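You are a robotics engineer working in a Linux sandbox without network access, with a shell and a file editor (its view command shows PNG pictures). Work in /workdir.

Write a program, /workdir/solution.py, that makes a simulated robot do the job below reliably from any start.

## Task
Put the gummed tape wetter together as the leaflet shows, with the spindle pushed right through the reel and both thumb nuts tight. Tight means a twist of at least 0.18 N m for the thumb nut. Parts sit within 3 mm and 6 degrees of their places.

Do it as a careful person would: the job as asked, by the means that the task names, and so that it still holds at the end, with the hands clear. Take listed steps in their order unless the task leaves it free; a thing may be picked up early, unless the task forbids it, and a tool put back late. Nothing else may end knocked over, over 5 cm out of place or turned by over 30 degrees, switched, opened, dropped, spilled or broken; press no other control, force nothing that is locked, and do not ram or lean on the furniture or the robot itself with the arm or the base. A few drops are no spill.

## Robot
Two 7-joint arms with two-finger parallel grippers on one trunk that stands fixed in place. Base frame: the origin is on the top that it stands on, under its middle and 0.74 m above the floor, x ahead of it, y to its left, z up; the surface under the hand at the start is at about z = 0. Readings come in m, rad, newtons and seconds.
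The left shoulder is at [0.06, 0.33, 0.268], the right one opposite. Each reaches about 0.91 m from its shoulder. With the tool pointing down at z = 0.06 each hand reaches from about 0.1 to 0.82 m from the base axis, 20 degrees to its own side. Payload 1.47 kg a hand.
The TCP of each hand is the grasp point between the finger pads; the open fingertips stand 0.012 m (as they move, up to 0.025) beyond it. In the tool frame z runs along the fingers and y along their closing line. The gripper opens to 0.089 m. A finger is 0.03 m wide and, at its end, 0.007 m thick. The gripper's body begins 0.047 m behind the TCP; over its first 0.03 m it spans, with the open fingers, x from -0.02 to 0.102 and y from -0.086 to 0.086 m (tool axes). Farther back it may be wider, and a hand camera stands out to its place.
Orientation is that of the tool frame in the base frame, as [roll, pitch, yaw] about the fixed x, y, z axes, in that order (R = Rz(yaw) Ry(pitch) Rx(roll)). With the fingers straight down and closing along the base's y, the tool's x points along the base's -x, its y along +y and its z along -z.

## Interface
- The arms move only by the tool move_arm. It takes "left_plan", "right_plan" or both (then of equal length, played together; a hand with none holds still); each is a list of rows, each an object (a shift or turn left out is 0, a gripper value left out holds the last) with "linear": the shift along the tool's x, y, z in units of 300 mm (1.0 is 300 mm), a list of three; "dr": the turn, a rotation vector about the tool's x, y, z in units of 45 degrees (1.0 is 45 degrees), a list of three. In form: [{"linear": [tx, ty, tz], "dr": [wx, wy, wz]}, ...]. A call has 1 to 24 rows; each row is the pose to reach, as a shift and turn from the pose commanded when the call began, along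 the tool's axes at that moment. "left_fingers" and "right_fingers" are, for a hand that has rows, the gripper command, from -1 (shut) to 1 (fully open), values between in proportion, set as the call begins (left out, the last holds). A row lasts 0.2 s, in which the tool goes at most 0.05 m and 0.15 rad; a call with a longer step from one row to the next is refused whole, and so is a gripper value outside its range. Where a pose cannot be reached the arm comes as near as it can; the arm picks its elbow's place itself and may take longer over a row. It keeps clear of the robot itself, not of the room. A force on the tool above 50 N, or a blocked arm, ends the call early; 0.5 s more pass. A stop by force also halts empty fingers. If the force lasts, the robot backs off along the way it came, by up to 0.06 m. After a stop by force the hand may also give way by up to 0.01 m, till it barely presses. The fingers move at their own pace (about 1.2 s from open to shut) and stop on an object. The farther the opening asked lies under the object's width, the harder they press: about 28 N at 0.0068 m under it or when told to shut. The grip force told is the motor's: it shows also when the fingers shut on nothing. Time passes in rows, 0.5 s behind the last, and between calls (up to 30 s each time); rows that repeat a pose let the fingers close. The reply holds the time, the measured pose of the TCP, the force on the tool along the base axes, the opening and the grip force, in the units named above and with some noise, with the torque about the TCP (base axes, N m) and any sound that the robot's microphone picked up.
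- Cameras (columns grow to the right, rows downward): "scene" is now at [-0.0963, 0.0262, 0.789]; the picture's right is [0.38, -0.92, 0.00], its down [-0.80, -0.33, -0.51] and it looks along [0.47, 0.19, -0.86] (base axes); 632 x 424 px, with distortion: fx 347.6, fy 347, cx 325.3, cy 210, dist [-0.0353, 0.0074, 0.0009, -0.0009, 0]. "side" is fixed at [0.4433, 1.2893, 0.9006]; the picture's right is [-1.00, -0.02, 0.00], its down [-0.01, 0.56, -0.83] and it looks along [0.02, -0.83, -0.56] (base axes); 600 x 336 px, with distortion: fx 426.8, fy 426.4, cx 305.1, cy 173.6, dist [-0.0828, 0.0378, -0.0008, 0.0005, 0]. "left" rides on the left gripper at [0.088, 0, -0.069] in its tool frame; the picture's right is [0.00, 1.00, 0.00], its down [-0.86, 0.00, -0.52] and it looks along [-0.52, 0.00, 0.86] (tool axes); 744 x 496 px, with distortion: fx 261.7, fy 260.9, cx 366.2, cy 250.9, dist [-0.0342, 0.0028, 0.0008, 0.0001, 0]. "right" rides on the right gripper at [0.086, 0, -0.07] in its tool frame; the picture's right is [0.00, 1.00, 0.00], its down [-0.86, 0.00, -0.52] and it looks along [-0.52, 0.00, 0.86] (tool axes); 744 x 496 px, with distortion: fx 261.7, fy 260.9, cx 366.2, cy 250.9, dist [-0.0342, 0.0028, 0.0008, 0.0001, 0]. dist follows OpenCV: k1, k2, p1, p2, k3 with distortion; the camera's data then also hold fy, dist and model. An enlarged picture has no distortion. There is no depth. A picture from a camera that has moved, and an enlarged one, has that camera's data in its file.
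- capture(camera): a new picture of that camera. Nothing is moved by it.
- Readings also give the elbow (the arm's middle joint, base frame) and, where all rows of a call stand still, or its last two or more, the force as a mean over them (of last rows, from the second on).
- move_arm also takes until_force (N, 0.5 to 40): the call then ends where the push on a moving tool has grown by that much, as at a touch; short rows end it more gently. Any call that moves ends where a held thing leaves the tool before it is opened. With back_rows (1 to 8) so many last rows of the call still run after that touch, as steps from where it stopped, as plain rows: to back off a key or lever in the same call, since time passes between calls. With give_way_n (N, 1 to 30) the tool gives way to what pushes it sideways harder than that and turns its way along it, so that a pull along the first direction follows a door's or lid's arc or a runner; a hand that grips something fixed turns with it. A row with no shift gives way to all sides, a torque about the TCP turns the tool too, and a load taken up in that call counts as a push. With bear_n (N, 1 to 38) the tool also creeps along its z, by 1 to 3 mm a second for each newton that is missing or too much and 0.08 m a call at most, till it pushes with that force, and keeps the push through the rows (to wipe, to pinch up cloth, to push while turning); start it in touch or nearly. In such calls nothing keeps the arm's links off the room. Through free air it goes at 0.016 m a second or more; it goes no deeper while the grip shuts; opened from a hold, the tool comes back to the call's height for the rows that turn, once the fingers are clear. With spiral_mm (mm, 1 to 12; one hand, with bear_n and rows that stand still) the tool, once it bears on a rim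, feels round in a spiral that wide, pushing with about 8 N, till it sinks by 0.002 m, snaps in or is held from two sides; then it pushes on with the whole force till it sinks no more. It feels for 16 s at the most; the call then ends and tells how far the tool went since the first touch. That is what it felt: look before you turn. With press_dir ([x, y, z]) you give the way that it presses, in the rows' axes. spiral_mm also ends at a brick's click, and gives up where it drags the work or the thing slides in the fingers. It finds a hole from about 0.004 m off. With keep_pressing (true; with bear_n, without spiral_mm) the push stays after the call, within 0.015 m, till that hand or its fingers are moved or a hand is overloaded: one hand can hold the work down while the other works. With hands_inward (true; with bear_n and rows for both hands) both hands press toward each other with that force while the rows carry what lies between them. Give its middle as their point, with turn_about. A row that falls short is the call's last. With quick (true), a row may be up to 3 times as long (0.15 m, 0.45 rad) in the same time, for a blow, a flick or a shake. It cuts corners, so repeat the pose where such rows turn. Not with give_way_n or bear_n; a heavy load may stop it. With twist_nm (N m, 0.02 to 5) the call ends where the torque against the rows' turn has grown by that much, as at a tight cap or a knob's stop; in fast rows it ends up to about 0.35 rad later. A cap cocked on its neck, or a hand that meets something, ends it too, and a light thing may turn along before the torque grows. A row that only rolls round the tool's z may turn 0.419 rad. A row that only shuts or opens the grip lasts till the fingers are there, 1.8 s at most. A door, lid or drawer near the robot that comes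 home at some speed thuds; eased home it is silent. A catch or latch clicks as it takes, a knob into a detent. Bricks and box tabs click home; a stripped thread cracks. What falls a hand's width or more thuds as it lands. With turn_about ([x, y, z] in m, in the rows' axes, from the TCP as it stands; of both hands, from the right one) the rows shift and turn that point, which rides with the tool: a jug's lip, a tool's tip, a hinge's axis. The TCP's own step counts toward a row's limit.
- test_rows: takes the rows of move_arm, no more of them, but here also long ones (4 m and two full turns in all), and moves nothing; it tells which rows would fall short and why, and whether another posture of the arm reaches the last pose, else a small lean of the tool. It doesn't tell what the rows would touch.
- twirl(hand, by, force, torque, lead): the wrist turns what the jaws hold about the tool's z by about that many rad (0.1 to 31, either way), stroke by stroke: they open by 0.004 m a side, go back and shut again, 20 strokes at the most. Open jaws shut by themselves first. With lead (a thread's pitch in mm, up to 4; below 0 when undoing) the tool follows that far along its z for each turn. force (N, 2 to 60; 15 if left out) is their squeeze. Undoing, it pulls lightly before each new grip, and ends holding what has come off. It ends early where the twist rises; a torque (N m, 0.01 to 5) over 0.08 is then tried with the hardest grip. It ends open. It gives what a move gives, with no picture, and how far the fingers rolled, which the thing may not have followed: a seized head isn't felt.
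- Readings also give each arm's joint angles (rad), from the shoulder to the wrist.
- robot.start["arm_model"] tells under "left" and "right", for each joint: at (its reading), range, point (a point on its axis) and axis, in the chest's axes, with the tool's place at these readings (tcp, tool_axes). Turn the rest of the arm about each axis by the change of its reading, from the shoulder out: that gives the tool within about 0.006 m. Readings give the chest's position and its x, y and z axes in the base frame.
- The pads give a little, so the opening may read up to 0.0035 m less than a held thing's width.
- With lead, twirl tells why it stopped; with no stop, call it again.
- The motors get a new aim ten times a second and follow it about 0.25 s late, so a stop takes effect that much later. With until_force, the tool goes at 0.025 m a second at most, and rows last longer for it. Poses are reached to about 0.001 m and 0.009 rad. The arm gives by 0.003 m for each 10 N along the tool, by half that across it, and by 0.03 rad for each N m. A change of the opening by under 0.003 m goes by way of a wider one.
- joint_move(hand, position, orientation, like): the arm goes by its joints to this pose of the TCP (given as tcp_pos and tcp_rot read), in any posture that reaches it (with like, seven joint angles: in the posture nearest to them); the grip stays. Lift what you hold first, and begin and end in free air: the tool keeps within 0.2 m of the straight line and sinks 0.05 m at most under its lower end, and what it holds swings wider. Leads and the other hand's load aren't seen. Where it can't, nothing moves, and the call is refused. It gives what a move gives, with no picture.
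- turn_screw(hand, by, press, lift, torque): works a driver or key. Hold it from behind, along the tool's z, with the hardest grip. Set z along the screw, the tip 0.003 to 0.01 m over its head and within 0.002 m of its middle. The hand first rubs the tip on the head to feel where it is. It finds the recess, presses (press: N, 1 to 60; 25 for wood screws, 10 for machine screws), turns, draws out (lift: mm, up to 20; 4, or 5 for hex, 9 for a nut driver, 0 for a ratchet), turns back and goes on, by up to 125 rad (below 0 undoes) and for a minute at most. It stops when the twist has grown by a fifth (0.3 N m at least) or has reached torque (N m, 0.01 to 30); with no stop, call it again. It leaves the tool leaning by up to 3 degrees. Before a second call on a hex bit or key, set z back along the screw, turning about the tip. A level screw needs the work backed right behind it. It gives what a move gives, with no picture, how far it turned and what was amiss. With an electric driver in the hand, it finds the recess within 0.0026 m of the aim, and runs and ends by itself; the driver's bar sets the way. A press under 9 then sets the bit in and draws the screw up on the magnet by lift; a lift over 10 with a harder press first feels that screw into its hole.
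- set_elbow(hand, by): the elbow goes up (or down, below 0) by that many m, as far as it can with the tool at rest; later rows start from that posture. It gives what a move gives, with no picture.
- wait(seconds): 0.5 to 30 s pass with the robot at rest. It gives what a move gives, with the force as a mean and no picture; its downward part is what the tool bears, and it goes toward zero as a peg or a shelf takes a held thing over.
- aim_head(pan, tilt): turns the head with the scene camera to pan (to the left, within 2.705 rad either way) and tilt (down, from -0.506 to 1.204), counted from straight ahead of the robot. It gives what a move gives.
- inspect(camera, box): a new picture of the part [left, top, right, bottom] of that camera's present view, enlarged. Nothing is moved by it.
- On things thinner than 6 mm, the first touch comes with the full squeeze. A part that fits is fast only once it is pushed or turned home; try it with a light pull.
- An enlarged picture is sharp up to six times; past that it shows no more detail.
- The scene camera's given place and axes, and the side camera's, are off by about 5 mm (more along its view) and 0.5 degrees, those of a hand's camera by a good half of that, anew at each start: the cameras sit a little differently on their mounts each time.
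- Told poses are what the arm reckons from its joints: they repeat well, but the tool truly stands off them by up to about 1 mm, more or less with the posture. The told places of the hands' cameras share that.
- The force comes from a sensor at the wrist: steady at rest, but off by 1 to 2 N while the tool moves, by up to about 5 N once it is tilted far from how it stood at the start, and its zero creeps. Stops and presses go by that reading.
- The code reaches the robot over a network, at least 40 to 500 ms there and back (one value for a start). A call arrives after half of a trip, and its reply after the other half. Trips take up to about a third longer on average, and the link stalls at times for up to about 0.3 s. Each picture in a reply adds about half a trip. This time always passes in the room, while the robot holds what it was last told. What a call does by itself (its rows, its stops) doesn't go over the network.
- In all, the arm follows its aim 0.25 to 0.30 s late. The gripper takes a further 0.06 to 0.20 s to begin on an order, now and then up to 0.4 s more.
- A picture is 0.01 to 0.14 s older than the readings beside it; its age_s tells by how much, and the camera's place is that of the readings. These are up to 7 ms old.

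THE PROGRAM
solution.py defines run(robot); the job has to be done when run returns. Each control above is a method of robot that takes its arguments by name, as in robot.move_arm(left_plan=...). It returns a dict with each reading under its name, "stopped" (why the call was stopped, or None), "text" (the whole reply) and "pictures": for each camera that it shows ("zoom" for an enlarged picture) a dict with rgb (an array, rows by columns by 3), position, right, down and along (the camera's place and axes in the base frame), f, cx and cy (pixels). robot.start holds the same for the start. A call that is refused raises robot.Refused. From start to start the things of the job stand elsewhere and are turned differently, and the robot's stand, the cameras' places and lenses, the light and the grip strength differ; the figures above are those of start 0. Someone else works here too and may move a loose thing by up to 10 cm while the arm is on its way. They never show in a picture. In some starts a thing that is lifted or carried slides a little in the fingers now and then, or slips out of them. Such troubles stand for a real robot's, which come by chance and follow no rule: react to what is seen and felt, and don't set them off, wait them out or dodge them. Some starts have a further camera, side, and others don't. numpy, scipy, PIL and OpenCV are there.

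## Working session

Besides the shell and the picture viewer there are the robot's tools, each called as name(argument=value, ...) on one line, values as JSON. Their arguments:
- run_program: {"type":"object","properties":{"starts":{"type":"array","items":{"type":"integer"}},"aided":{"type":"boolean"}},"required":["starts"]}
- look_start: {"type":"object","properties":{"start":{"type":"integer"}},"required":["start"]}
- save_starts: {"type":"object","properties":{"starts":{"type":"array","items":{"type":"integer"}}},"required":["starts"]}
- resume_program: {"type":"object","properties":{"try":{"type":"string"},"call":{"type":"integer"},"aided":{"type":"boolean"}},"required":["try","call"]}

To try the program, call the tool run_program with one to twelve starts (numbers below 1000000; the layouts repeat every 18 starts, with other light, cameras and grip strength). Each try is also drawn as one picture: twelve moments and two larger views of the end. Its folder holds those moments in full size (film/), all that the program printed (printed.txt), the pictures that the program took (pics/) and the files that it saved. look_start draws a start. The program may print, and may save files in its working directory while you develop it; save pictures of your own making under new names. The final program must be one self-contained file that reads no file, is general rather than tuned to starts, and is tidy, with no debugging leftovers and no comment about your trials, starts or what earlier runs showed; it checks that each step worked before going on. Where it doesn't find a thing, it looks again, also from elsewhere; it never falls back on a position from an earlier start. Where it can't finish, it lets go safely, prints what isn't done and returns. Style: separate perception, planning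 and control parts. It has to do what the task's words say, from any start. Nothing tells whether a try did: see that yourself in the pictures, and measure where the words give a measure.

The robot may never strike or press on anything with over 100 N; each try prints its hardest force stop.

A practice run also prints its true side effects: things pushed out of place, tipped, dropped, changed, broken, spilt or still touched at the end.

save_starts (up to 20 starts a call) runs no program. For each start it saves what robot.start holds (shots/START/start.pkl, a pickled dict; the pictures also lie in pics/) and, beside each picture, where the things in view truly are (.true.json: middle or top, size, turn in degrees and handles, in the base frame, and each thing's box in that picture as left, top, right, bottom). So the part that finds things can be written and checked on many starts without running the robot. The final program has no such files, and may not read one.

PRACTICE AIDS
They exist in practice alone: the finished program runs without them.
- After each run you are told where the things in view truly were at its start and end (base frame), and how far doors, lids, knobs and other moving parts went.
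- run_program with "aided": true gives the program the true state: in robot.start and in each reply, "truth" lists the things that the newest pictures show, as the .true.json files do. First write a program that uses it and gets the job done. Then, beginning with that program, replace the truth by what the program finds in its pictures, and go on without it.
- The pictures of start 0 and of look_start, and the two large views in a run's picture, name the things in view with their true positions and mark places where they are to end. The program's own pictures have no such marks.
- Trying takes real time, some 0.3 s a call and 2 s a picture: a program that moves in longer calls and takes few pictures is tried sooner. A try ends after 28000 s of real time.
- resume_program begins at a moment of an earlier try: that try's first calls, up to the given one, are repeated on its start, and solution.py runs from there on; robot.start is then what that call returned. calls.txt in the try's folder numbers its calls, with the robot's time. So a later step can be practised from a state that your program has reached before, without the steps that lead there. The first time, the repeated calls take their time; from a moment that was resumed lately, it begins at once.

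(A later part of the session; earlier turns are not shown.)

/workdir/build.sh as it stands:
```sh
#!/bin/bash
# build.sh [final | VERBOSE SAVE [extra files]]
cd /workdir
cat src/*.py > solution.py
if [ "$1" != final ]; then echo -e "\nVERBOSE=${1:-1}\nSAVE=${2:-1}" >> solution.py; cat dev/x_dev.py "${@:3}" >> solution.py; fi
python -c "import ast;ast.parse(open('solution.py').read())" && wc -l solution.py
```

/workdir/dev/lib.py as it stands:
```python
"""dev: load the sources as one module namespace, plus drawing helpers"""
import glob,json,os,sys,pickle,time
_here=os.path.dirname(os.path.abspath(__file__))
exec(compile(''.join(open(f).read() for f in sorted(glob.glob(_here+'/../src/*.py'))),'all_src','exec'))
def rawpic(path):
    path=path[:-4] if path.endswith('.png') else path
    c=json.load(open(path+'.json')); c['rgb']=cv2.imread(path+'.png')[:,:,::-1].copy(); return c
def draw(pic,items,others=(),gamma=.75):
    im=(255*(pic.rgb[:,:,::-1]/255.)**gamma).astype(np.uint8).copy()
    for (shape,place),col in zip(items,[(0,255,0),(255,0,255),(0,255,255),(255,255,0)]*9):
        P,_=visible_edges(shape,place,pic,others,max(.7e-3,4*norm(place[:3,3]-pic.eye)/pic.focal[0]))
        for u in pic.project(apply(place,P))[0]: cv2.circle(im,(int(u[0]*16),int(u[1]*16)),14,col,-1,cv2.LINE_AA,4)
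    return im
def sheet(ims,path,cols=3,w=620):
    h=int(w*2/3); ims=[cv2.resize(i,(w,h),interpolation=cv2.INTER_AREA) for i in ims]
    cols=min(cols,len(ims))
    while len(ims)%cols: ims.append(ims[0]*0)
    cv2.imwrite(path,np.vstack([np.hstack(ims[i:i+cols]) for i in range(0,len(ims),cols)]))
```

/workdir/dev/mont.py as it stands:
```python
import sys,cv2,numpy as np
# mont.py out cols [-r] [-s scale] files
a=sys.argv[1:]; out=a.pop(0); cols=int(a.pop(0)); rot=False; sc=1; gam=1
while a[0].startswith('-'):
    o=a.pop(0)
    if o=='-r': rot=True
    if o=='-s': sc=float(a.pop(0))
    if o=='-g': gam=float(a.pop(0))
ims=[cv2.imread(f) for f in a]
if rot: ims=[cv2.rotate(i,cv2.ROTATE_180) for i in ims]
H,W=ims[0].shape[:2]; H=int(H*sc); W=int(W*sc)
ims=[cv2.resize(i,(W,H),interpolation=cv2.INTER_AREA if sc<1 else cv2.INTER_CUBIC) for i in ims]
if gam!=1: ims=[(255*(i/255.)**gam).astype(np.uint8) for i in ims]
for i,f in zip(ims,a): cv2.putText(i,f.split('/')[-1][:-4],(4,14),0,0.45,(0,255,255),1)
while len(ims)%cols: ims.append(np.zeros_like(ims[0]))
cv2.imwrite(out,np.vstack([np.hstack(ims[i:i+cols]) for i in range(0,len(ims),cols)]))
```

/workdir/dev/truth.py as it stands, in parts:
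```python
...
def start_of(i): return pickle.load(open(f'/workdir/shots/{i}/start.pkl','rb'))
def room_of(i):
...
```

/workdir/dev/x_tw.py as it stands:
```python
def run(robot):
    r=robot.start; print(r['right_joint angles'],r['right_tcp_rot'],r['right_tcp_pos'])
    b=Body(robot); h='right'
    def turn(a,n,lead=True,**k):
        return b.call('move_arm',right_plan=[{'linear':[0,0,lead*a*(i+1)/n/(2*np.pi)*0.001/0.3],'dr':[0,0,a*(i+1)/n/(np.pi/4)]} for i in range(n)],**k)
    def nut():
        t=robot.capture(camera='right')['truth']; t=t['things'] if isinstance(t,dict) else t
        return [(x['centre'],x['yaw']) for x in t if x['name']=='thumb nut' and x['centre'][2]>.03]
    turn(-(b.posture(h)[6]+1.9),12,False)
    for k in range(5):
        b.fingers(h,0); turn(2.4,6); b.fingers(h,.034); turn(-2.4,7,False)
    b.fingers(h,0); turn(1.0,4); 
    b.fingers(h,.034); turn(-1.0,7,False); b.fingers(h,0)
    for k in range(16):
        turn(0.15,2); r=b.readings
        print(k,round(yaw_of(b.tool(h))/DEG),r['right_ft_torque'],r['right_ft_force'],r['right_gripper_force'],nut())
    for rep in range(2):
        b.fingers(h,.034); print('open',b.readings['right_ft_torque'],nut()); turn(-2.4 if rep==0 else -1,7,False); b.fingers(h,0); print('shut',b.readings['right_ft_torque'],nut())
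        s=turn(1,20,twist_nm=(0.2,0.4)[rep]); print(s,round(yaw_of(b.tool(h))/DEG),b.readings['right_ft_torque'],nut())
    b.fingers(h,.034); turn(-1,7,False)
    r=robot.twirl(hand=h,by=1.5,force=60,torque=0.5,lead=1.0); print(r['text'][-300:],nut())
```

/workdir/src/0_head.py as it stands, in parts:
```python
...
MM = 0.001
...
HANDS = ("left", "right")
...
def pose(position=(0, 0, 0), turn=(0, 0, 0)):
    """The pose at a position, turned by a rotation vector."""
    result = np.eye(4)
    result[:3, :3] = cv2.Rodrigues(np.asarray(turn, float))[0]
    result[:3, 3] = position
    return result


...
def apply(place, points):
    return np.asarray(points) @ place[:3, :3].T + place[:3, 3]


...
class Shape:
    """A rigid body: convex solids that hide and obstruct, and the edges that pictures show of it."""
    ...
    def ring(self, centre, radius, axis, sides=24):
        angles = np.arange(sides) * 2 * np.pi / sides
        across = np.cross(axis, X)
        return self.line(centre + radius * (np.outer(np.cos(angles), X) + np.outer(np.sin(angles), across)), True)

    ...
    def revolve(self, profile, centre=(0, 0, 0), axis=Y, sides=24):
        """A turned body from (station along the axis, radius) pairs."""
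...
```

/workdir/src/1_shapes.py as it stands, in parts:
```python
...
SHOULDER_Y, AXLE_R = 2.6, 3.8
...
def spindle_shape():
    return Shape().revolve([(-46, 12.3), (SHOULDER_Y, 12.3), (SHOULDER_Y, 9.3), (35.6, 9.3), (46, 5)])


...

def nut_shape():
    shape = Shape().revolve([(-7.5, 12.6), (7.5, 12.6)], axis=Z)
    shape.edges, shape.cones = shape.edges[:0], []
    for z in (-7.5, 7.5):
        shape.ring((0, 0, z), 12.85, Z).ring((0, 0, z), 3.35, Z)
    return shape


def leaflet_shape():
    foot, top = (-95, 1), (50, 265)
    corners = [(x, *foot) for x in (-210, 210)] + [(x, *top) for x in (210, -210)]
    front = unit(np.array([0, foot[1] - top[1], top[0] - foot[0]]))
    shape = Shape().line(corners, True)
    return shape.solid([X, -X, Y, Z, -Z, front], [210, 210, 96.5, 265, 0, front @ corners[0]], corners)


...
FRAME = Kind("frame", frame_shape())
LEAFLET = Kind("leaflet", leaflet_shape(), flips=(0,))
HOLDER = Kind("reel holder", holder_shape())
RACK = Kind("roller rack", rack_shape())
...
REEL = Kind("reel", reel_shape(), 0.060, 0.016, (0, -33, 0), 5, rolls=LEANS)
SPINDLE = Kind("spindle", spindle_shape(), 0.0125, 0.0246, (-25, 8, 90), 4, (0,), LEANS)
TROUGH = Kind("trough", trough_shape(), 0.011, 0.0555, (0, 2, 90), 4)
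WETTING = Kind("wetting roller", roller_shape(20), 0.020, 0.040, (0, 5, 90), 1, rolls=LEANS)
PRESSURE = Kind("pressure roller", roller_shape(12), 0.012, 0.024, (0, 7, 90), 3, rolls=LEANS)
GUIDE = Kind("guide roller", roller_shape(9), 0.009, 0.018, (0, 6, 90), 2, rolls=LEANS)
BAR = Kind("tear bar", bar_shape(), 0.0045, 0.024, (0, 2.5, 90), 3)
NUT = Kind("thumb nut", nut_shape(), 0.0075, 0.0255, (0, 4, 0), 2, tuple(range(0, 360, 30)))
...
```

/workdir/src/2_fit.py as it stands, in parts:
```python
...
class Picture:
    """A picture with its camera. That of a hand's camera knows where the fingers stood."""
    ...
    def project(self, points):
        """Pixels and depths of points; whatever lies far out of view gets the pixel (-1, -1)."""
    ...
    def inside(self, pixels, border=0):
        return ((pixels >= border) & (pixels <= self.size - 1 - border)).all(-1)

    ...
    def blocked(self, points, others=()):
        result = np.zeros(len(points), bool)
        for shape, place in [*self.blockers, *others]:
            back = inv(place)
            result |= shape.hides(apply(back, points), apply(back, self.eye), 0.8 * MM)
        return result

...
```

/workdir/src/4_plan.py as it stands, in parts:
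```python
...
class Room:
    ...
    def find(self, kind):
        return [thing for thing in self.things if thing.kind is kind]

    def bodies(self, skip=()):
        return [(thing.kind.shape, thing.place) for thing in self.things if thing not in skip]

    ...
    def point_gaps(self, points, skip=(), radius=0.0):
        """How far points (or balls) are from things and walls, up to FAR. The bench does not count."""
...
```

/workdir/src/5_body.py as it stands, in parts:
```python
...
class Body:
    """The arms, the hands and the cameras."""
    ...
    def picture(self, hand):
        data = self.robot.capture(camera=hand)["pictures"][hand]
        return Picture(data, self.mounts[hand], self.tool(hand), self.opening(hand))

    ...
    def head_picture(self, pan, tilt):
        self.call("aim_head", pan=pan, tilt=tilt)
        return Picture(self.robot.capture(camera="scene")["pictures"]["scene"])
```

View /workdir/tmp/m.png

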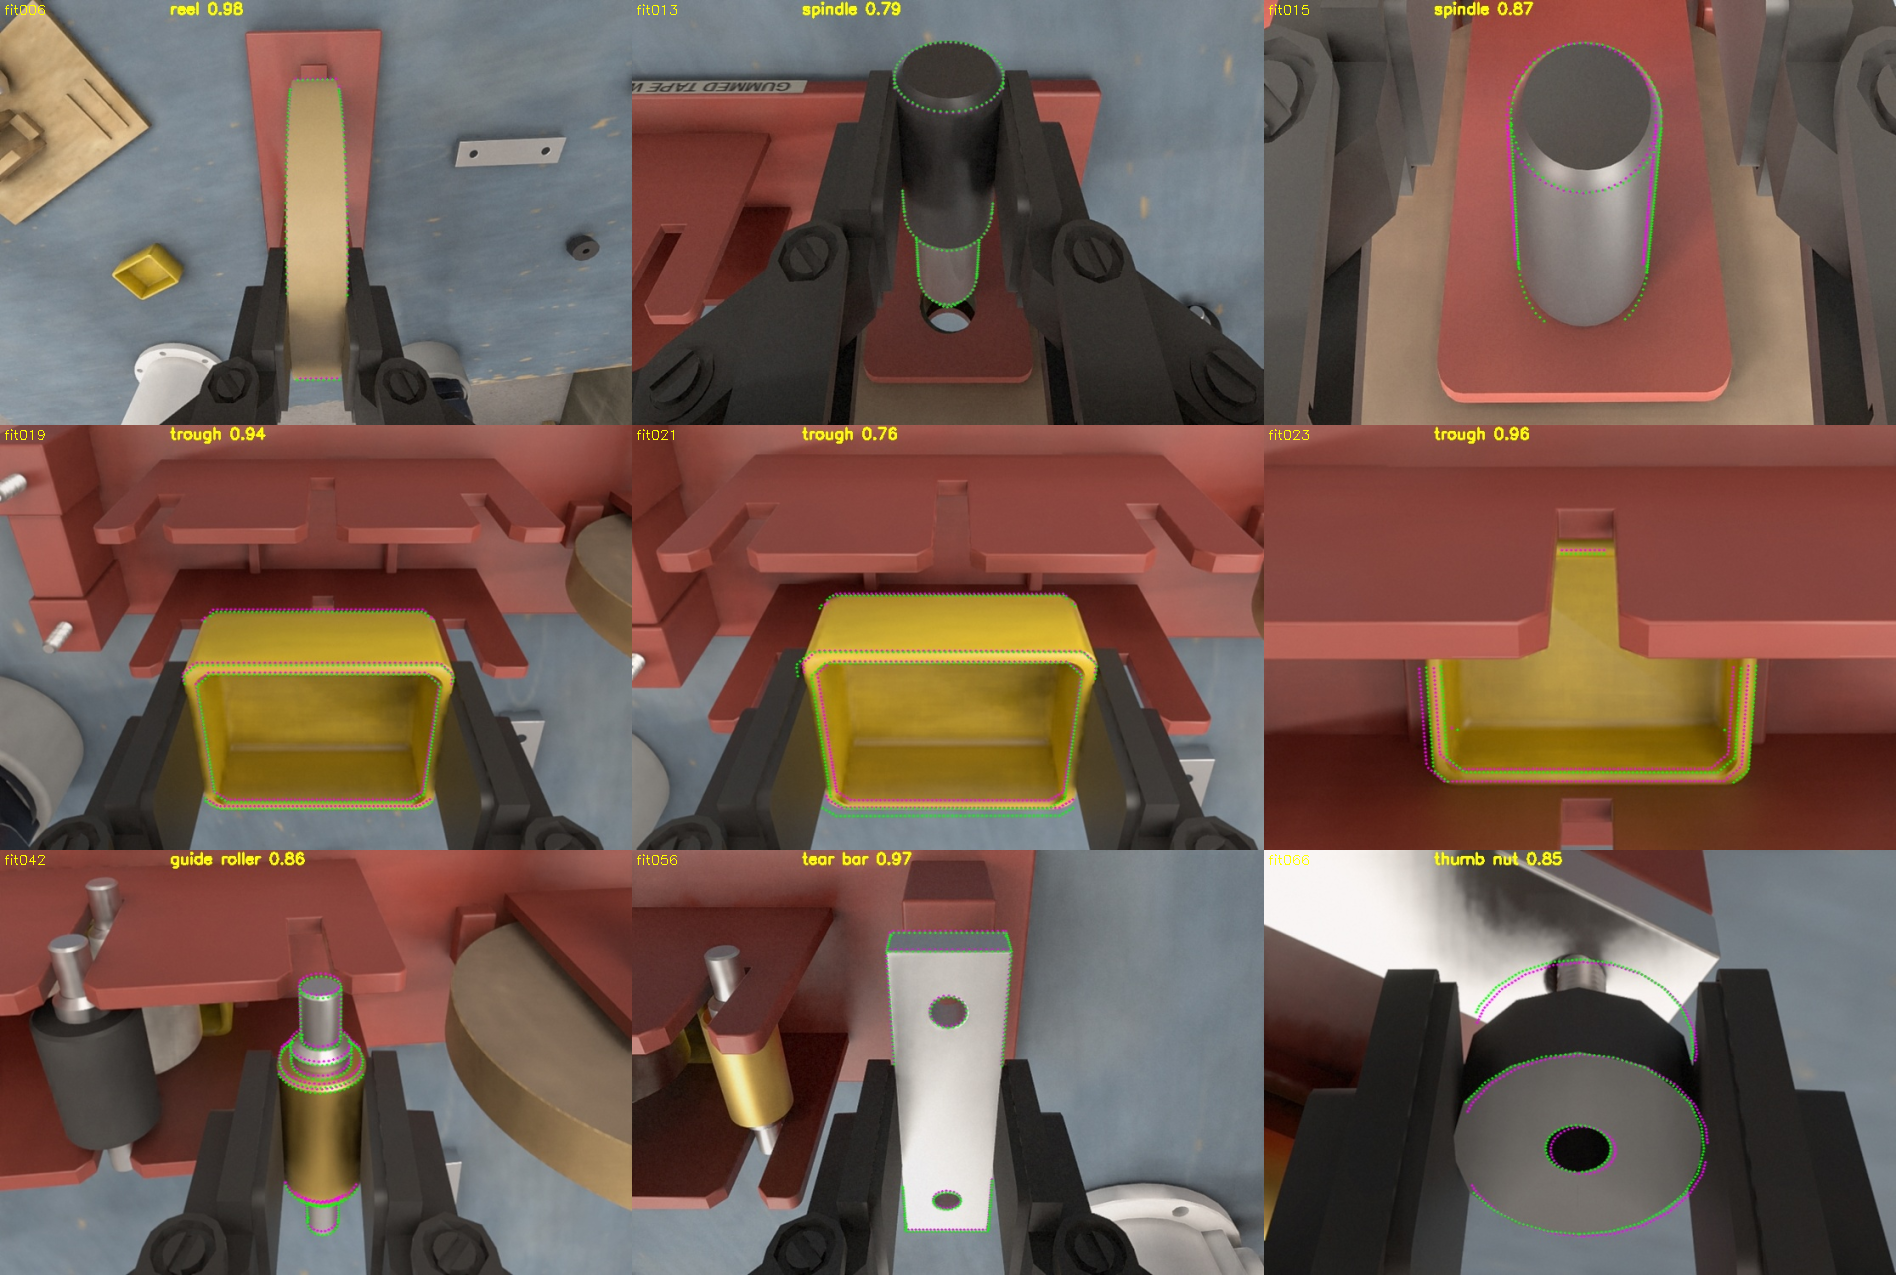

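```bash
cd /workdir; python - <<'EOF'
s=open('src/1_shapes.py').read()
s=s.replace('''Shape().revolve([(-46, 12.3), (SHOULDER_Y, 12.3), (SHOULDER_Y, 9.3), (35.6, 9.3), (46, 5)])''','''Shape().revolve([(-46, 10.3), (-44, 12.3), (SHOULDER_Y, 12.3), (SHOULDER_Y, 9.3), (35.6, 9.3), (46, 5)])''')
open('src/1_shapes.py','w').write(s)
EOF
grep -n "capture\|inspect" runs/007_start17/calls.txt | sed -n '88,110p' | awk '{printf $1" "$4"; "}'; python dev/mont.py tmp/m.png 3 -s 0.8 runs/007_start17/fit0{09,10,60,64,68}.jpg runs/004_start17/pics/062_zoom.png
```

```text
229:229 capture; 230:230 inspect; 232:232 capture; 233:233 inspect; 244:244 capture; 245:245 inspect; 250:250 capture; 251:251 inspect; 253:253 capture; 254:254 inspect; 262:262 capture; 263:263 inspect; 267:267 capture; 268:268 inspect; 278:278 capture; 279:279 inspect; 284:284 capture; 285:285 inspect; 287:287 capture; 288:288 inspect; 
```

View /workdir/tmp/m.png

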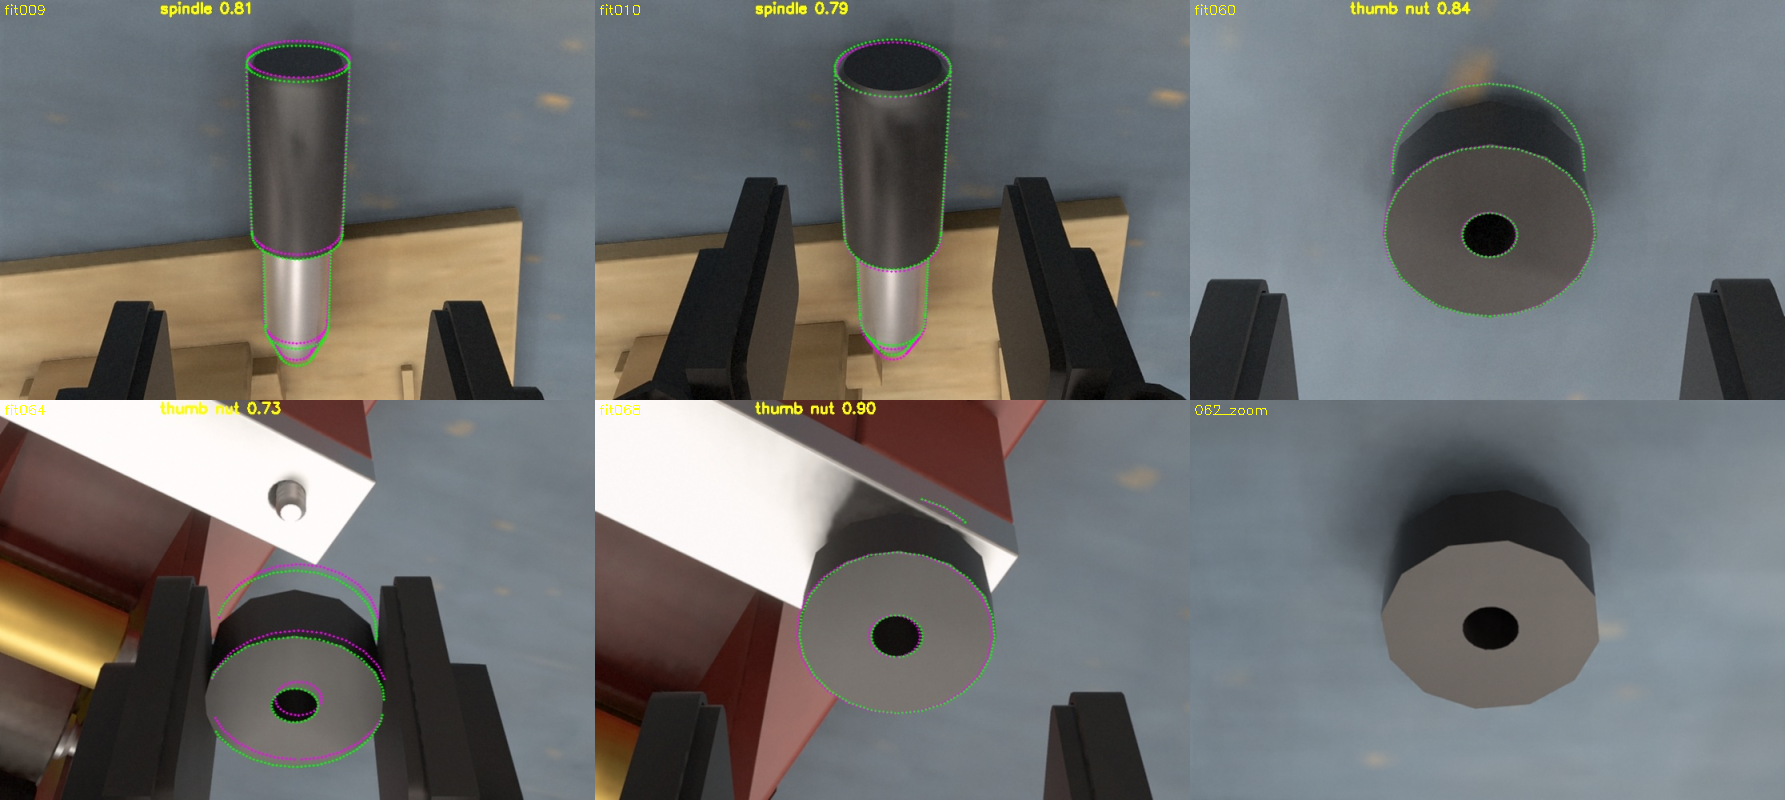

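```bash
cd /workdir; python - <<'EOF'
s=open('src/1_shapes.py').read()
i=s.index('def nut_shape'); j=s.index('def leaflet_shape')
s=s[:i]+'''def nut_shape():
    shape = Shape().revolve([(-7.5, 7), (-2.6, 7), (-2.6, 12.6), (7.5, 12.6)], axis=Z)
    shape.edges, shape.cones = shape.edges[:0], []
    for z, radius in ((7.5, 12.85), (7.5, 3.35), (-2.6, 12.85), (-7.5, 3.35)):
        shape.ring((0, 0, z), radius, Z)
    return shape


'''+s[j:]
open('src/1_shapes.py','w').write(s)
EOF
cat > dev/t5.py <<'EOF'
from truth import *
from collections import defaultdict
PR={'frame':(FRAME,[(-160,0,12),(-60,35,12),(-60,-35,12),(40,26,70),(40,-26,70)]),'trough':(TROUGH,[(0,0,0),(10,8,0),(-10,-8,0)]),'white':(WETTING,[(0,0,0),(0,8,5),(0,-8,5)]),
'black':(PRESSURE,[(0,0,0),(0,7,0),(0,-7,0)]),'handle':(SPINDLE,[(0,-15,0),(0,-30,0)]),'shaft':(SPINDLE,[(0,17,0),(0,27,0)]),'brass':(GUIDE,[(0,0,0),(0,8,0),(0,-8,0)]),'bar':(BAR,[(0,0,4),(0,15,4),(0,-15,4)]),'nut':(NUT,[(5,0,5),(-5,0,5),(0,5,5),(0,-5,5)]),
'reel':(REEL,[(0,0,40),(35,0,20),(-35,0,20)]),'holder':(HOLDER,[(60,35,8),(60,-35,8),(-80,40,8),(-80,-40,8)]),'rack':(RACK,[(-55,0,6),(10,0,6),(60,0,6)]),'leaflet':(LEAFLET,[(x,-95+145*t,265*t) for x in(-200,200) for t in(.1,.4,.7)])}
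D=defaultdict(list)
for i in range(18):
    room=room_of(i); s=start_of(i)
    for h in HANDS:
        tool=pose(s[h+'_tcp_pos'],Rotation.from_euler('xyz',s[h+'_tcp_rot']).as_rotvec())
        p=Picture(s['pictures'][h],None,tool,.0888)
        L=np.log(cv2.GaussianBlur(p.rgb.astype(np.float32),(0,0),1)+8)
        w=L[...,0]-L[...,2]; g=L[...,1]-(L[...,0]+L[...,2])/2; l=L.mean(2)
        ok=l>np.log(40); t=np.percentile(w[ok],5); b=ok&(w<t+.13)
        w0,g0=np.median(w[b]),np.median(g[b]); 
        l0=cv2.GaussianBlur(l*b,(0,0),20)/(cv2.GaussianBlur(b.astype(np.float32),(0,0),20)+1e-6)
        D['bench0'].append([w0,g0,np.median(l[b])]); 
        F=np.dstack([w-w0,g-g0,l-l0])
        sp=room.spots[::7]; sp=sp[room.point_gaps(sp)>.04]
        for name,(k,pts) in list(PR.items())+[('bench',(None,0))]:
            for th in room.find(k) if k else [None]:
                P=apply(th.place,np.array(pts)*MM) if k else sp
                u,d=p.project(P); keep=p.inside(u,3)&(d<.6)&(u[:,1]<330)&~p.blocked(P,room.bodies([th]+room.find(RACK)+room.find(HOLDER)))
                for x in u[keep]: D[name].append(F[int(round(x[1])),int(round(x[0]))])
for k,v in D.items():
    v=np.array(v); print(f'{k:8}{len(v):5}',*[np.percentile(v[:,c],[3,15,50,85,97]).round(2) for c in range(3)])
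EOF
cd dev; python t5.py
```

```text
bench0     36 [-0.32 -0.24 -0.18 -0.09 -0.03] [-0.01 -0.    0.02  0.03  0.05] [4.3  4.53 4.78 4.94 4.99]
frame     166 [0.15 0.64 0.96 1.2  1.33] [-0.41 -0.36 -0.29 -0.19 -0.05] [-1.14 -0.71 -0.16  0.05  0.26]
trough     93 [0.9  1.01 1.35 1.7  1.85] [0.14 0.21 0.36 0.48 0.58] [-0.34 -0.11  0.08  0.25  0.36]
white      49 [0.15 0.23 0.29 0.35 0.43] [-0.02 -0.01  0.    0.01  0.01] [0.31 0.54 0.86 0.97 1.03]
black      33 [0.23 0.27 0.29 0.31 0.33] [-0.04 -0.03 -0.02 -0.01  0.02] [-0.99 -0.9  -0.52 -0.34 -0.22]
handle     47 [0.19 0.21 0.24 0.28 0.37] [-0.04 -0.03 -0.02 -0.02 -0.01] [-0.92 -0.66 -0.34 -0.01  0.69]
shaft      44 [0.15 0.2  0.23 0.31 0.41] [-0.04 -0.02 -0.01 -0.    0.01] [-0.34  0.04  0.5   0.82  0.95]
brass     108 [0.66 0.8  1.15 1.27 1.4 ] [0.14 0.17 0.23 0.26 0.28] [-0.09  0.02  0.3   0.65  0.77]
bar        65 [0.04 0.18 0.21 0.29 0.34] [-0.03 -0.03 -0.02 -0.01  0.01] [0.36 0.44 0.61 0.79 0.86]
nut       153 [0.18 0.21 0.25 0.29 0.34] [-0.05 -0.03 -0.03 -0.02 -0.  ] [-1.53 -0.75 -0.47 -0.29 -0.14]
holder     75 [0.68 0.72 0.77 0.83 0.87] [0.03 0.06 0.07 0.07 0.08] [-0.05  0.1   0.23  0.3   0.35]
leaflet    94 [0.29 0.34 0.4  0.61 0.66] [-0.12 -0.09 -0.02 -0.    0.01] [0.06 0.25 0.69 0.95 1.09]
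bench    1074 [-0.04 -0.03 -0.    0.05  0.11] [-0.01 -0.01  0.    0.01  0.01] [-0.07 -0.02  0.01  0.05  0.07]
reel       36 [0.56 0.61 0.66 0.74 0.78] [-0.01 -0.01  0.01  0.08  0.09] [-0.71 -0.55 -0.22  0.06  0.2 ]
rack       47 [0.74 0.75 0.78 0.82 0.86] [0.05 0.05 0.06 0.07 0.08] [-0.2  -0.03  0.08  0.2   0.49]
```

```bash
cd /workdir; cat > dev/x_head.py <<'EOF'
def run(robot):
    b=Body(robot)
    for pan in (-1.5,-0.5,0.5,1.5): b.head_picture(pan,1.1)
EOF
./build.sh 1 1 dev/x_head.py
```

```text
1282 solution.py
```

run_program(starts=[0,3,5,6,7,8,13,15], aided=true)

```text
start 0: the program ran to its end; ended at 10 s after 8 calls; force stops 0; side effects: none; picture: runs/011_start0/film.png
truly, at the start (base frame, m): tape wetter frame middle [0.51, 0.117, 0.048], turned -131.0 degrees; gummed tape reel middle [0.72, 0.432, 0.068], turned -161.0 degrees; reel spindle middle [0.684, 0.348, 0.016], turned 25.0 degrees; water trough middle [0.48, 0.301, 0.011], turned -4.0 degrees; wetting roller middle [0.375, -0.138, 0.02], turned 148.0 degrees; guide roller middle [0.174, -0.048, 0.031], turned -144.0 degrees; pressure roller middle [0.235, 0.05, 0.012], turned 72.0 degrees; guide roller middle [0.081, -0.115, 0.031], turned -144.0 degrees; tear bar middle [0.325, 0.235, 0.005], turned 72.0 degrees; thumb nut middle [0.249, 0.314, 0.008], turned -43.0 degrees; thumb nut middle [0.18, 0.188, 0.008], turned -148.0 degrees; leaflet middle [0.627, -0.017, 0.133], turned -135.0 degrees
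truly, at the end (base frame, m): tape wetter frame middle [0.51, 0.117, 0.048], turned -131.0 degrees; gummed tape reel middle [0.72, 0.432, 0.068], turned -161.0 degrees; reel spindle middle [0.684, 0.348, 0.016], turned 25.0 degrees; water trough middle [0.48, 0.301, 0.011], turned -4.0 degrees; wetting roller middle [0.375, -0.138, 0.02], turned 148.0 degrees; guide roller middle [0.174, -0.048, 0.031], turned -144.0 degrees; pressure roller middle [0.235, 0.05, 0.012], turned 72.0 degrees; guide roller middle [0.081, -0.115, 0.031], turned -144.0 degrees; tear bar middle [0.325, 0.235, 0.005], turned 72.0 degrees; thumb nut middle [0.249, 0.314, 0.008], turned -43.0 degrees; thumb nut middle [0.18, 0.188, 0.008], turned -148.0 degrees; leaflet middle [0.627, -0.017, 0.133], turned -135.0 degrees

start 3: the program ran to its end; ended at 8 s after 8 calls; force stops 0; side effects: none; picture: runs/011_start3/film.png
truly, at the start (base frame, m): tape wetter frame middle [0.317, -0.174, 0.048], turned -48.0 degrees; gummed tape reel middle [0.147, 0.115, 0.068], turned -33.0 degrees; reel spindle middle [0.061, -0.085, 0.013], turned -74.0 degrees; water trough middle [0.38, -0.057, 0.011], turned 32.0 degrees; wetting roller middle [0.685, -0.602, 0.02], turned -142.0 degrees; guide roller middle [0.559, -0.421, 0.031], turned -70.0 degrees; pressure roller middle [0.746, -0.425, 0.012], turned 98.0 degrees; guide roller middle [0.599, -0.529, 0.031], turned -70.0 degrees; tear bar middle [0.197, -0.211, 0.005], turned 30.0 degrees; thumb nut middle [0.334, -0.372, 0.008], turned 78.0 degrees; thumb nut middle [0.326, -0.448, 0.008], turned 30.0 degrees; roller rack middle [0.567, -0.441, 0.018], turned -70.0 degrees; leaflet middle [0.556, 0.023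, 0.133], turned -47.0 degrees; reel holder middle [0.169, 0.101, 0.02], turned -33.0 degrees
truly, at the end (base frame, m): tape wetter frame middle [0.317, -0.174, 0.048], turned -48.0 degrees; gummed tape reel middle [0.147, 0.115, 0.068], turned -33.0 degrees; reel spindle middle [0.061, -0.085, 0.013], turned -74.0 degrees; water trough middle [0.38, -0.057, 0.011], turned 32.0 degrees; wetting roller middle [0.685, -0.602, 0.02], turned -142.0 degrees; guide roller middle [0.559, -0.421, 0.031], turned -70.0 degrees; pressure roller middle [0.746, -0.425, 0.012], turned 98.0 degrees; guide roller middle [0.599, -0.529, 0.031], turned -70.0 degrees; tear bar middle [0.197, -0.211, 0.005], turned 30.0 degrees; thumb nut middle [0.334, -0.372, 0.008], turned 78.0 degrees; thumb nut middle [0.326, -0.448, 0.008], turned 30.0 degrees; roller rack middle [0.567, -0.441, 0.018], turned -70.0 degrees; leaflet middle [0.556, 0.023, 0.133], turned -47.0 degrees; reel holder middle [0.169, 0.101, 0.02], turned -33.0 degrees

start 5: the program ran to its end; ended at 8 s after 8 calls; force stops 0; side effects: none; picture: runs/011_start5/film.png
truly, at the start (base frame, m): tape wetter frame middle [0.457, -0.15, 0.048], turned -38.0 degrees; gummed tape reel middle [0.135, 0.068, 0.068], turned -53.0 degrees; reel spindle middle [0.255, 0.008, 0.017], turned 126.0 degrees; water trough middle [0.357, -0.339, 0.011], turned -161.0 degrees; wetting roller middle [0.753, -0.294, 0.02], turned -70.0 degrees; guide roller middle [0.62, -0.412, 0.031], turned -37.0 degrees; pressure roller middle [0.769, -0.528, 0.012], turned -65.0 degrees; guide roller middle [0.711, -0.482, 0.031], turned -37.0 degrees; tear bar middle [0.232, -0.306, 0.005], turned 177.0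 degrees; thumb nut middle [0.428, -0.305, 0.008], turned 173.0 degrees; thumb nut middle [0.374, -0.416, 0.008], turned -173.0 degrees; roller rack middle [0.637, -0.425, 0.018], turned -37.0 degrees; leaflet middle [0.605, 0.012, 0.133], turned -49.0 degrees; reel holder middle [0.151, 0.047, 0.02], turned -53.0 degrees
truly, at the end (base frame, m): tape wetter frame middle [0.457, -0.15, 0.048], turned -38.0 degrees; gummed tape reel middle [0.135, 0.068, 0.068], turned -53.0 degrees; reel spindle middle [0.255, 0.008, 0.017], turned 126.0 degrees; water trough middle [0.357, -0.339, 0.011], turned -161.0 degrees; wetting roller middle [0.753, -0.294, 0.02], turned -70.0 degrees; guide roller middle [0.62, -0.412, 0.031], turned -37.0 degrees; pressure roller middle [0.769, -0.528, 0.012], turned -65.0 degrees; guide roller middle [0.711, -0.482, 0.031], turned -37.0 degrees; tear bar middle [0.232, -0.306, 0.005], turned 177.0 degrees; thumb nut middle [0.428, -0.305, 0.008], turned 173.0 degrees; thumb nut middle [0.374, -0.416, 0.008], turned -173.0 degrees; roller rack middle [0.637, -0.425, 0.018], turned -37.0 degrees; leaflet middle [0.605, 0.012, 0.133], turned -49.0 degrees; reel holder middle [0.151, 0.047, 0.02], turned -53.0 degrees

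start 6: the program ran to its end; ended at 8 s after 8 calls; force stops 0; side effects: none; picture: runs/011_start6/film.png
truly, at the start (base frame, m): tape wetter frame middle [0.346, -0.218, 0.048], turned -37.0 degrees; gummed tape reel middle [0.147, 0.146, 0.068], turned -22.0 degrees; reel spindle middle [0.124, -0.015, 0.013], turned -105.0 degrees; water trough middle [0.157, -0.211, 0.011], turned -2.0 degrees; wetting roller middle [0.244, -0.43, 0.024], turned -77.0 degrees; guide roller middle [0.579, -0.395, 0.031], turned -45.0 degrees; pressure roller middle [0.735, -0.457, 0.012], turned 55.0 degrees; guide roller middle [0.66, -0.476, 0.031], turned -45.0 degrees; tear bar middle [0.204, -0.428, 0.005], turned 41.0 degrees; thumb nut middle [0.351, -0.486, 0.008], turned 153.0 degrees; thumb nut middle [0.48, -0.432, 0.008], turned -122.0 degrees; leaflet middle [0.521, -0.082, 0.133], turned -38.0 degrees; roller rack middle [0.594, -0.41, 0.018], turned -45.0 degrees; reel holder middle [0.171, 0.137, 0.02], turned -22.0 degrees
truly, at the end (base frame, m): tape wetter frame middle [0.346, -0.218, 0.048], turned -37.0 degrees; gummed tape reel middle [0.147, 0.146, 0.068], turned -22.0 degrees; reel spindle middle [0.124, -0.015, 0.013], turned -105.0 degrees; water trough middle [0.157, -0.211, 0.011], turned -2.0 degrees; wetting roller middle [0.244, -0.43, 0.024], turned -77.0 degrees; guide roller middle [0.579, -0.395, 0.031], turned -45.0 degrees; pressure roller middle [0.735, -0.457, 0.012], turned 55.0 degrees; guide roller middle [0.66, -0.476, 0.031], turned -45.0 degrees; tear bar middle [0.204, -0.428, 0.005], turned 41.0 degrees; thumb nut middle [0.351, -0.486, 0.008], turned 153.0 degrees; thumb nut middle [0.48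, -0.432, 0.008], turned -122.0 degrees; leaflet middle [0.521, -0.082, 0.133], turned -38.0 degrees; roller rack middle [0.594, -0.41, 0.018], turned -45.0 degrees; reel holder middle [0.171, 0.137, 0.02], turned -22.0 degrees

start 7: the program ran to its end; ended at 11 s after 8 calls; force stops 0; side effects: none; picture: runs/011_start7/film.png
truly, at the start (base frame, m): tape wetter frame middle [0.4, 0.202, 0.048], turned -135.0 degrees; gummed tape reel middle [0.58, 0.559, 0.068], turned -110.0 degrees; reel spindle middle [0.419, 0.62, 0.013], turned -50.0 degrees; water trough middle [0.346, 0.324, 0.011], turned 43.0 degrees; wetting roller middle [0.429, 0.082, 0.02], turned 87.0 degrees; guide roller middle [0.149, -0.023, 0.031], turned -146.0 degrees; pressure roller middle [0.14, 0.201, 0.012], turned 91.0 degrees; guide roller middle [0.054, -0.088, 0.031], turned -146.0 degrees; tear bar middle [0.182, 0.274, 0.005], turned 16.0 degrees; thumb nut middle [0.246, 0.223, 0.008], turned 172.0 degrees; thumb nut middle [0.224, 0.083, 0.008], turned -27.0 degrees; leaflet middle [0.611, 0.03, 0.133], turned -136.0 degrees; reel holder middle [0.571, 0.534, 0.02], turned -110.0 degrees
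truly, at the end (base frame, m): tape wetter frame middle [0.4, 0.202, 0.048], turned -135.0 degrees; gummed tape reel middle [0.58, 0.559, 0.068], turned -110.0 degrees; reel spindle middle [0.419, 0.62, 0.013], turned -50.0 degrees; water trough middle [0.346, 0.324, 0.011], turned 43.0 degrees; wetting roller middle [0.429, 0.082, 0.02], turned 87.0 degrees; guide roller middle [0.149, -0.023, 0.031], turned -146.0 degrees; pressure roller middle [0.14, 0.201, 0.012], turned 91.0 degrees; guide roller middle [0.054, -0.088, 0.031], turned -146.0 degrees; tear bar middle [0.182, 0.274, 0.005], turned 16.0 degrees; thumb nut middle [0.246, 0.223, 0.008], turned 172.0 degrees; thumb nut middle [0.224, 0.083, 0.008], turned -27.0 degrees; leaflet middle [0.611, 0.03, 0.133], turned -136.0 degrees; reel holder middle [0.571, 0.534, 0.02], turned -110.0 degrees

start 8: the program ran to its end; ended at 7 s after 8 calls; force stops 0; side effects: none; picture: runs/011_start8/film.png
truly, at the start (base frame, m): tape wetter frame middle [0.304, -0.275, 0.048], turned 37.0 degrees; gummed tape reel middle [0.194, 0.089, 0.068], turned -45.0 degrees; reel spindle middle [0.367, 0.083, 0.013], turned 175.0 degrees; water trough middle [0.183, -0.155, 0.011], turned -135.0 degrees; wetting roller middle [0.773, -0.423, 0.02], turned -106.0 degrees; guide roller middle [0.572, -0.481, 0.031], turned -25.0 degrees; pressure roller middle [0.308, -0.452, 0.012], turned -151.0 degrees; guide roller middle [0.676, -0.53, 0.031], turned -25.0 degrees; tear bar middle [0.538, -0.233, 0.005], turned 94.0 degrees; thumb nut middle [0.382, -0.399, 0.008], turned -70.0 degrees; thumb nut middle [0.485, -0.38, 0.008], turned -148.0 degrees; leaflet middle [0.659, -0.072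, 0.133], turned -56.0 degrees; reel holder middle [0.212, 0.071, 0.02], turned -45.0 degrees; roller rack middle [0.591, -0.49, 0.018], turned -25.0 degrees
truly, at the end (base frame, m): tape wetter frame middle [0.304, -0.275, 0.048], turned 37.0 degrees; gummed tape reel middle [0.194, 0.089, 0.068], turned -45.0 degrees; reel spindle middle [0.367, 0.083, 0.013], turned 175.0 degrees; water trough middle [0.183, -0.155, 0.011], turned -135.0 degrees; wetting roller middle [0.773, -0.423, 0.02], turned -106.0 degrees; guide roller middle [0.572, -0.481, 0.031], turned -25.0 degrees; pressure roller middle [0.308, -0.452, 0.012], turned -151.0 degrees; guide roller middle [0.676, -0.53, 0.031], turned -25.0 degrees; tear bar middle [0.538, -0.233, 0.005], turned 94.0 degrees; thumb nut middle [0.382, -0.399, 0.008], turned -70.0 degrees; thumb nut middle [0.485, -0.38, 0.008], turned -148.0 degrees; leaflet middle [0.659, -0.072, 0.133], turned -56.0 degrees; reel holder middle [0.212, 0.071, 0.02], turned -45.0 degrees; roller rack middle [0.591, -0.49, 0.018], turned -25.0 degrees

start 13: the program ran to its end; ended at 9 s after 8 calls; force stops 0; side effects: none; picture: runs/011_start13/film.png
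truly, at the start (base frame, m): tape wetter frame middle [0.443, 0.183, 0.048], turned -135.0 degrees; gummed tape reel middle [0.735, 0.396, 0.068], turned -105.0 degrees; reel spindle middle [0.664, 0.241, 0.013], turned -149.0 degrees; water trough middle [0.535, 0.435, 0.011], turned 10.0 degrees; wetting roller middle [0.156, 0.266, 0.02], turned 131.0 degrees; guide roller middle [0.201, 0.001, 0.031], turned -131.0 degrees; pressure roller middle [0.325, -0.066, 0.012], turned 160.0 degrees; guide roller middle [0.126, -0.085, 0.031], turned -131.0 degrees; tear bar middle [0.343, 0.264, 0.005], turned 26.0 degrees; thumb nut middle [0.237, 0.166, 0.008], turned -146.0 degrees; thumb nut middle [0.115, 0.117, 0.008], turned 39.0 degrees; roller rack middle [0.187, -0.015, 0.018], turned -131.0 degrees; reel holder middle [0.728, 0.371, 0.02], turned -105.0 degrees; leaflet middle [0.628, -0.034, 0.133], turned -135.0 degrees
truly, at the end (base frame, m): tape wetter frame middle [0.443, 0.183, 0.048], turned -135.0 degrees; gummed tape reel middle [0.735, 0.396, 0.068], turned -105.0 degrees; reel spindle middle [0.664, 0.241, 0.013], turned -149.0 degrees; water trough middle [0.535, 0.435, 0.011], turned 10.0 degrees; wetting roller middle [0.156, 0.266, 0.02], turned 131.0 degrees; guide roller middle [0.201, 0.001, 0.031], turned -131.0 degrees; pressure roller middle [0.325, -0.066, 0.012], turned 160.0 degrees; guide roller middle [0.126, -0.085, 0.031], turned -131.0 degrees; tear bar middle [0.343, 0.264, 0.005], turned 26.0 degrees; thumb nut middle [0.237, 0.166, 0.008], turned -146.0 degrees; thumb nut middle [0.115, 0.117, 0.008], turned 39.0 degrees; roller rack middle [0.187, -0.015, 0.018], turned -131.0 degrees; reel holder middle [0.728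, 0.371, 0.02], turned -105.0 degrees; leaflet middle [0.628, -0.034, 0.133], turned -135.0 degrees

start 15: the program ran to its end; ended at 9 s after 8 calls; force stops 0; side effects: none; picture: runs/011_start15/film.png
truly, at the start (base frame, m): tape wetter frame middle [0.411, 0.223, 0.048], turned -131.0 degrees; gummed tape reel middle [0.734, 0.403, 0.068], turned -146.0 degrees; reel spindle middle [0.699, 0.255, 0.013], turned 64.0 degrees; water trough middle [0.535, 0.456, 0.011], turned 66.0 degrees; wetting roller middle [0.221, 0.279, 0.02], turned 6.0 degrees; guide roller middle [0.299, -0.06, 0.031], turned -132.0 degrees; pressure roller middle [0.054, -0.173, 0.012], turned -7.0 degrees; guide roller middle [0.223, -0.146, 0.031], turned -132.0 degrees; tear bar middle [0.349, 0.393, 0.005], turned -175.0 degrees; thumb nut middle [0.142, 0.157, 0.008], turned 164.0 degrees; thumb nut middle [0.163, -0.008, 0.008], turned 153.0 degrees; leaflet middle [0.593, 0.001, 0.133], turned -135.0 degrees; roller rack middle [0.285, -0.076, 0.018], turned -132.0 degrees; reel holder middle [0.713, 0.389, 0.02], turned -146.0 degrees
truly, at the end (base frame, m): tape wetter frame middle [0.411, 0.223, 0.048], turned -131.0 degrees; gummed tape reel middle [0.734, 0.403, 0.068], turned -146.0 degrees; reel spindle middle [0.699, 0.255, 0.013], turned 64.0 degrees; water trough middle [0.535, 0.456, 0.011], turned 66.0 degrees; wetting roller middle [0.221, 0.279, 0.02], turned 6.0 degrees; guide roller middle [0.299, -0.06, 0.031], turned -132.0 degrees; pressure roller middle [0.054, -0.173, 0.012], turned -7.0 degrees; guide roller middle [0.223, -0.146, 0.031], turned -132.0 degrees; tear bar middle [0.349, 0.393, 0.005], turned -175.0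 degrees; thumb nut middle [0.142, 0.157, 0.008], turned 164.0 degrees; thumb nut middle [0.163, -0.008, 0.008], turned 153.0 degrees; leaflet middle [0.593, 0.001, 0.133], turned -135.0 degrees; roller rack middle [0.285, -0.076, 0.018], turned -132.0 degrees; reel holder middle [0.713, 0.389, 0.02], turned -146.0 degrees
```

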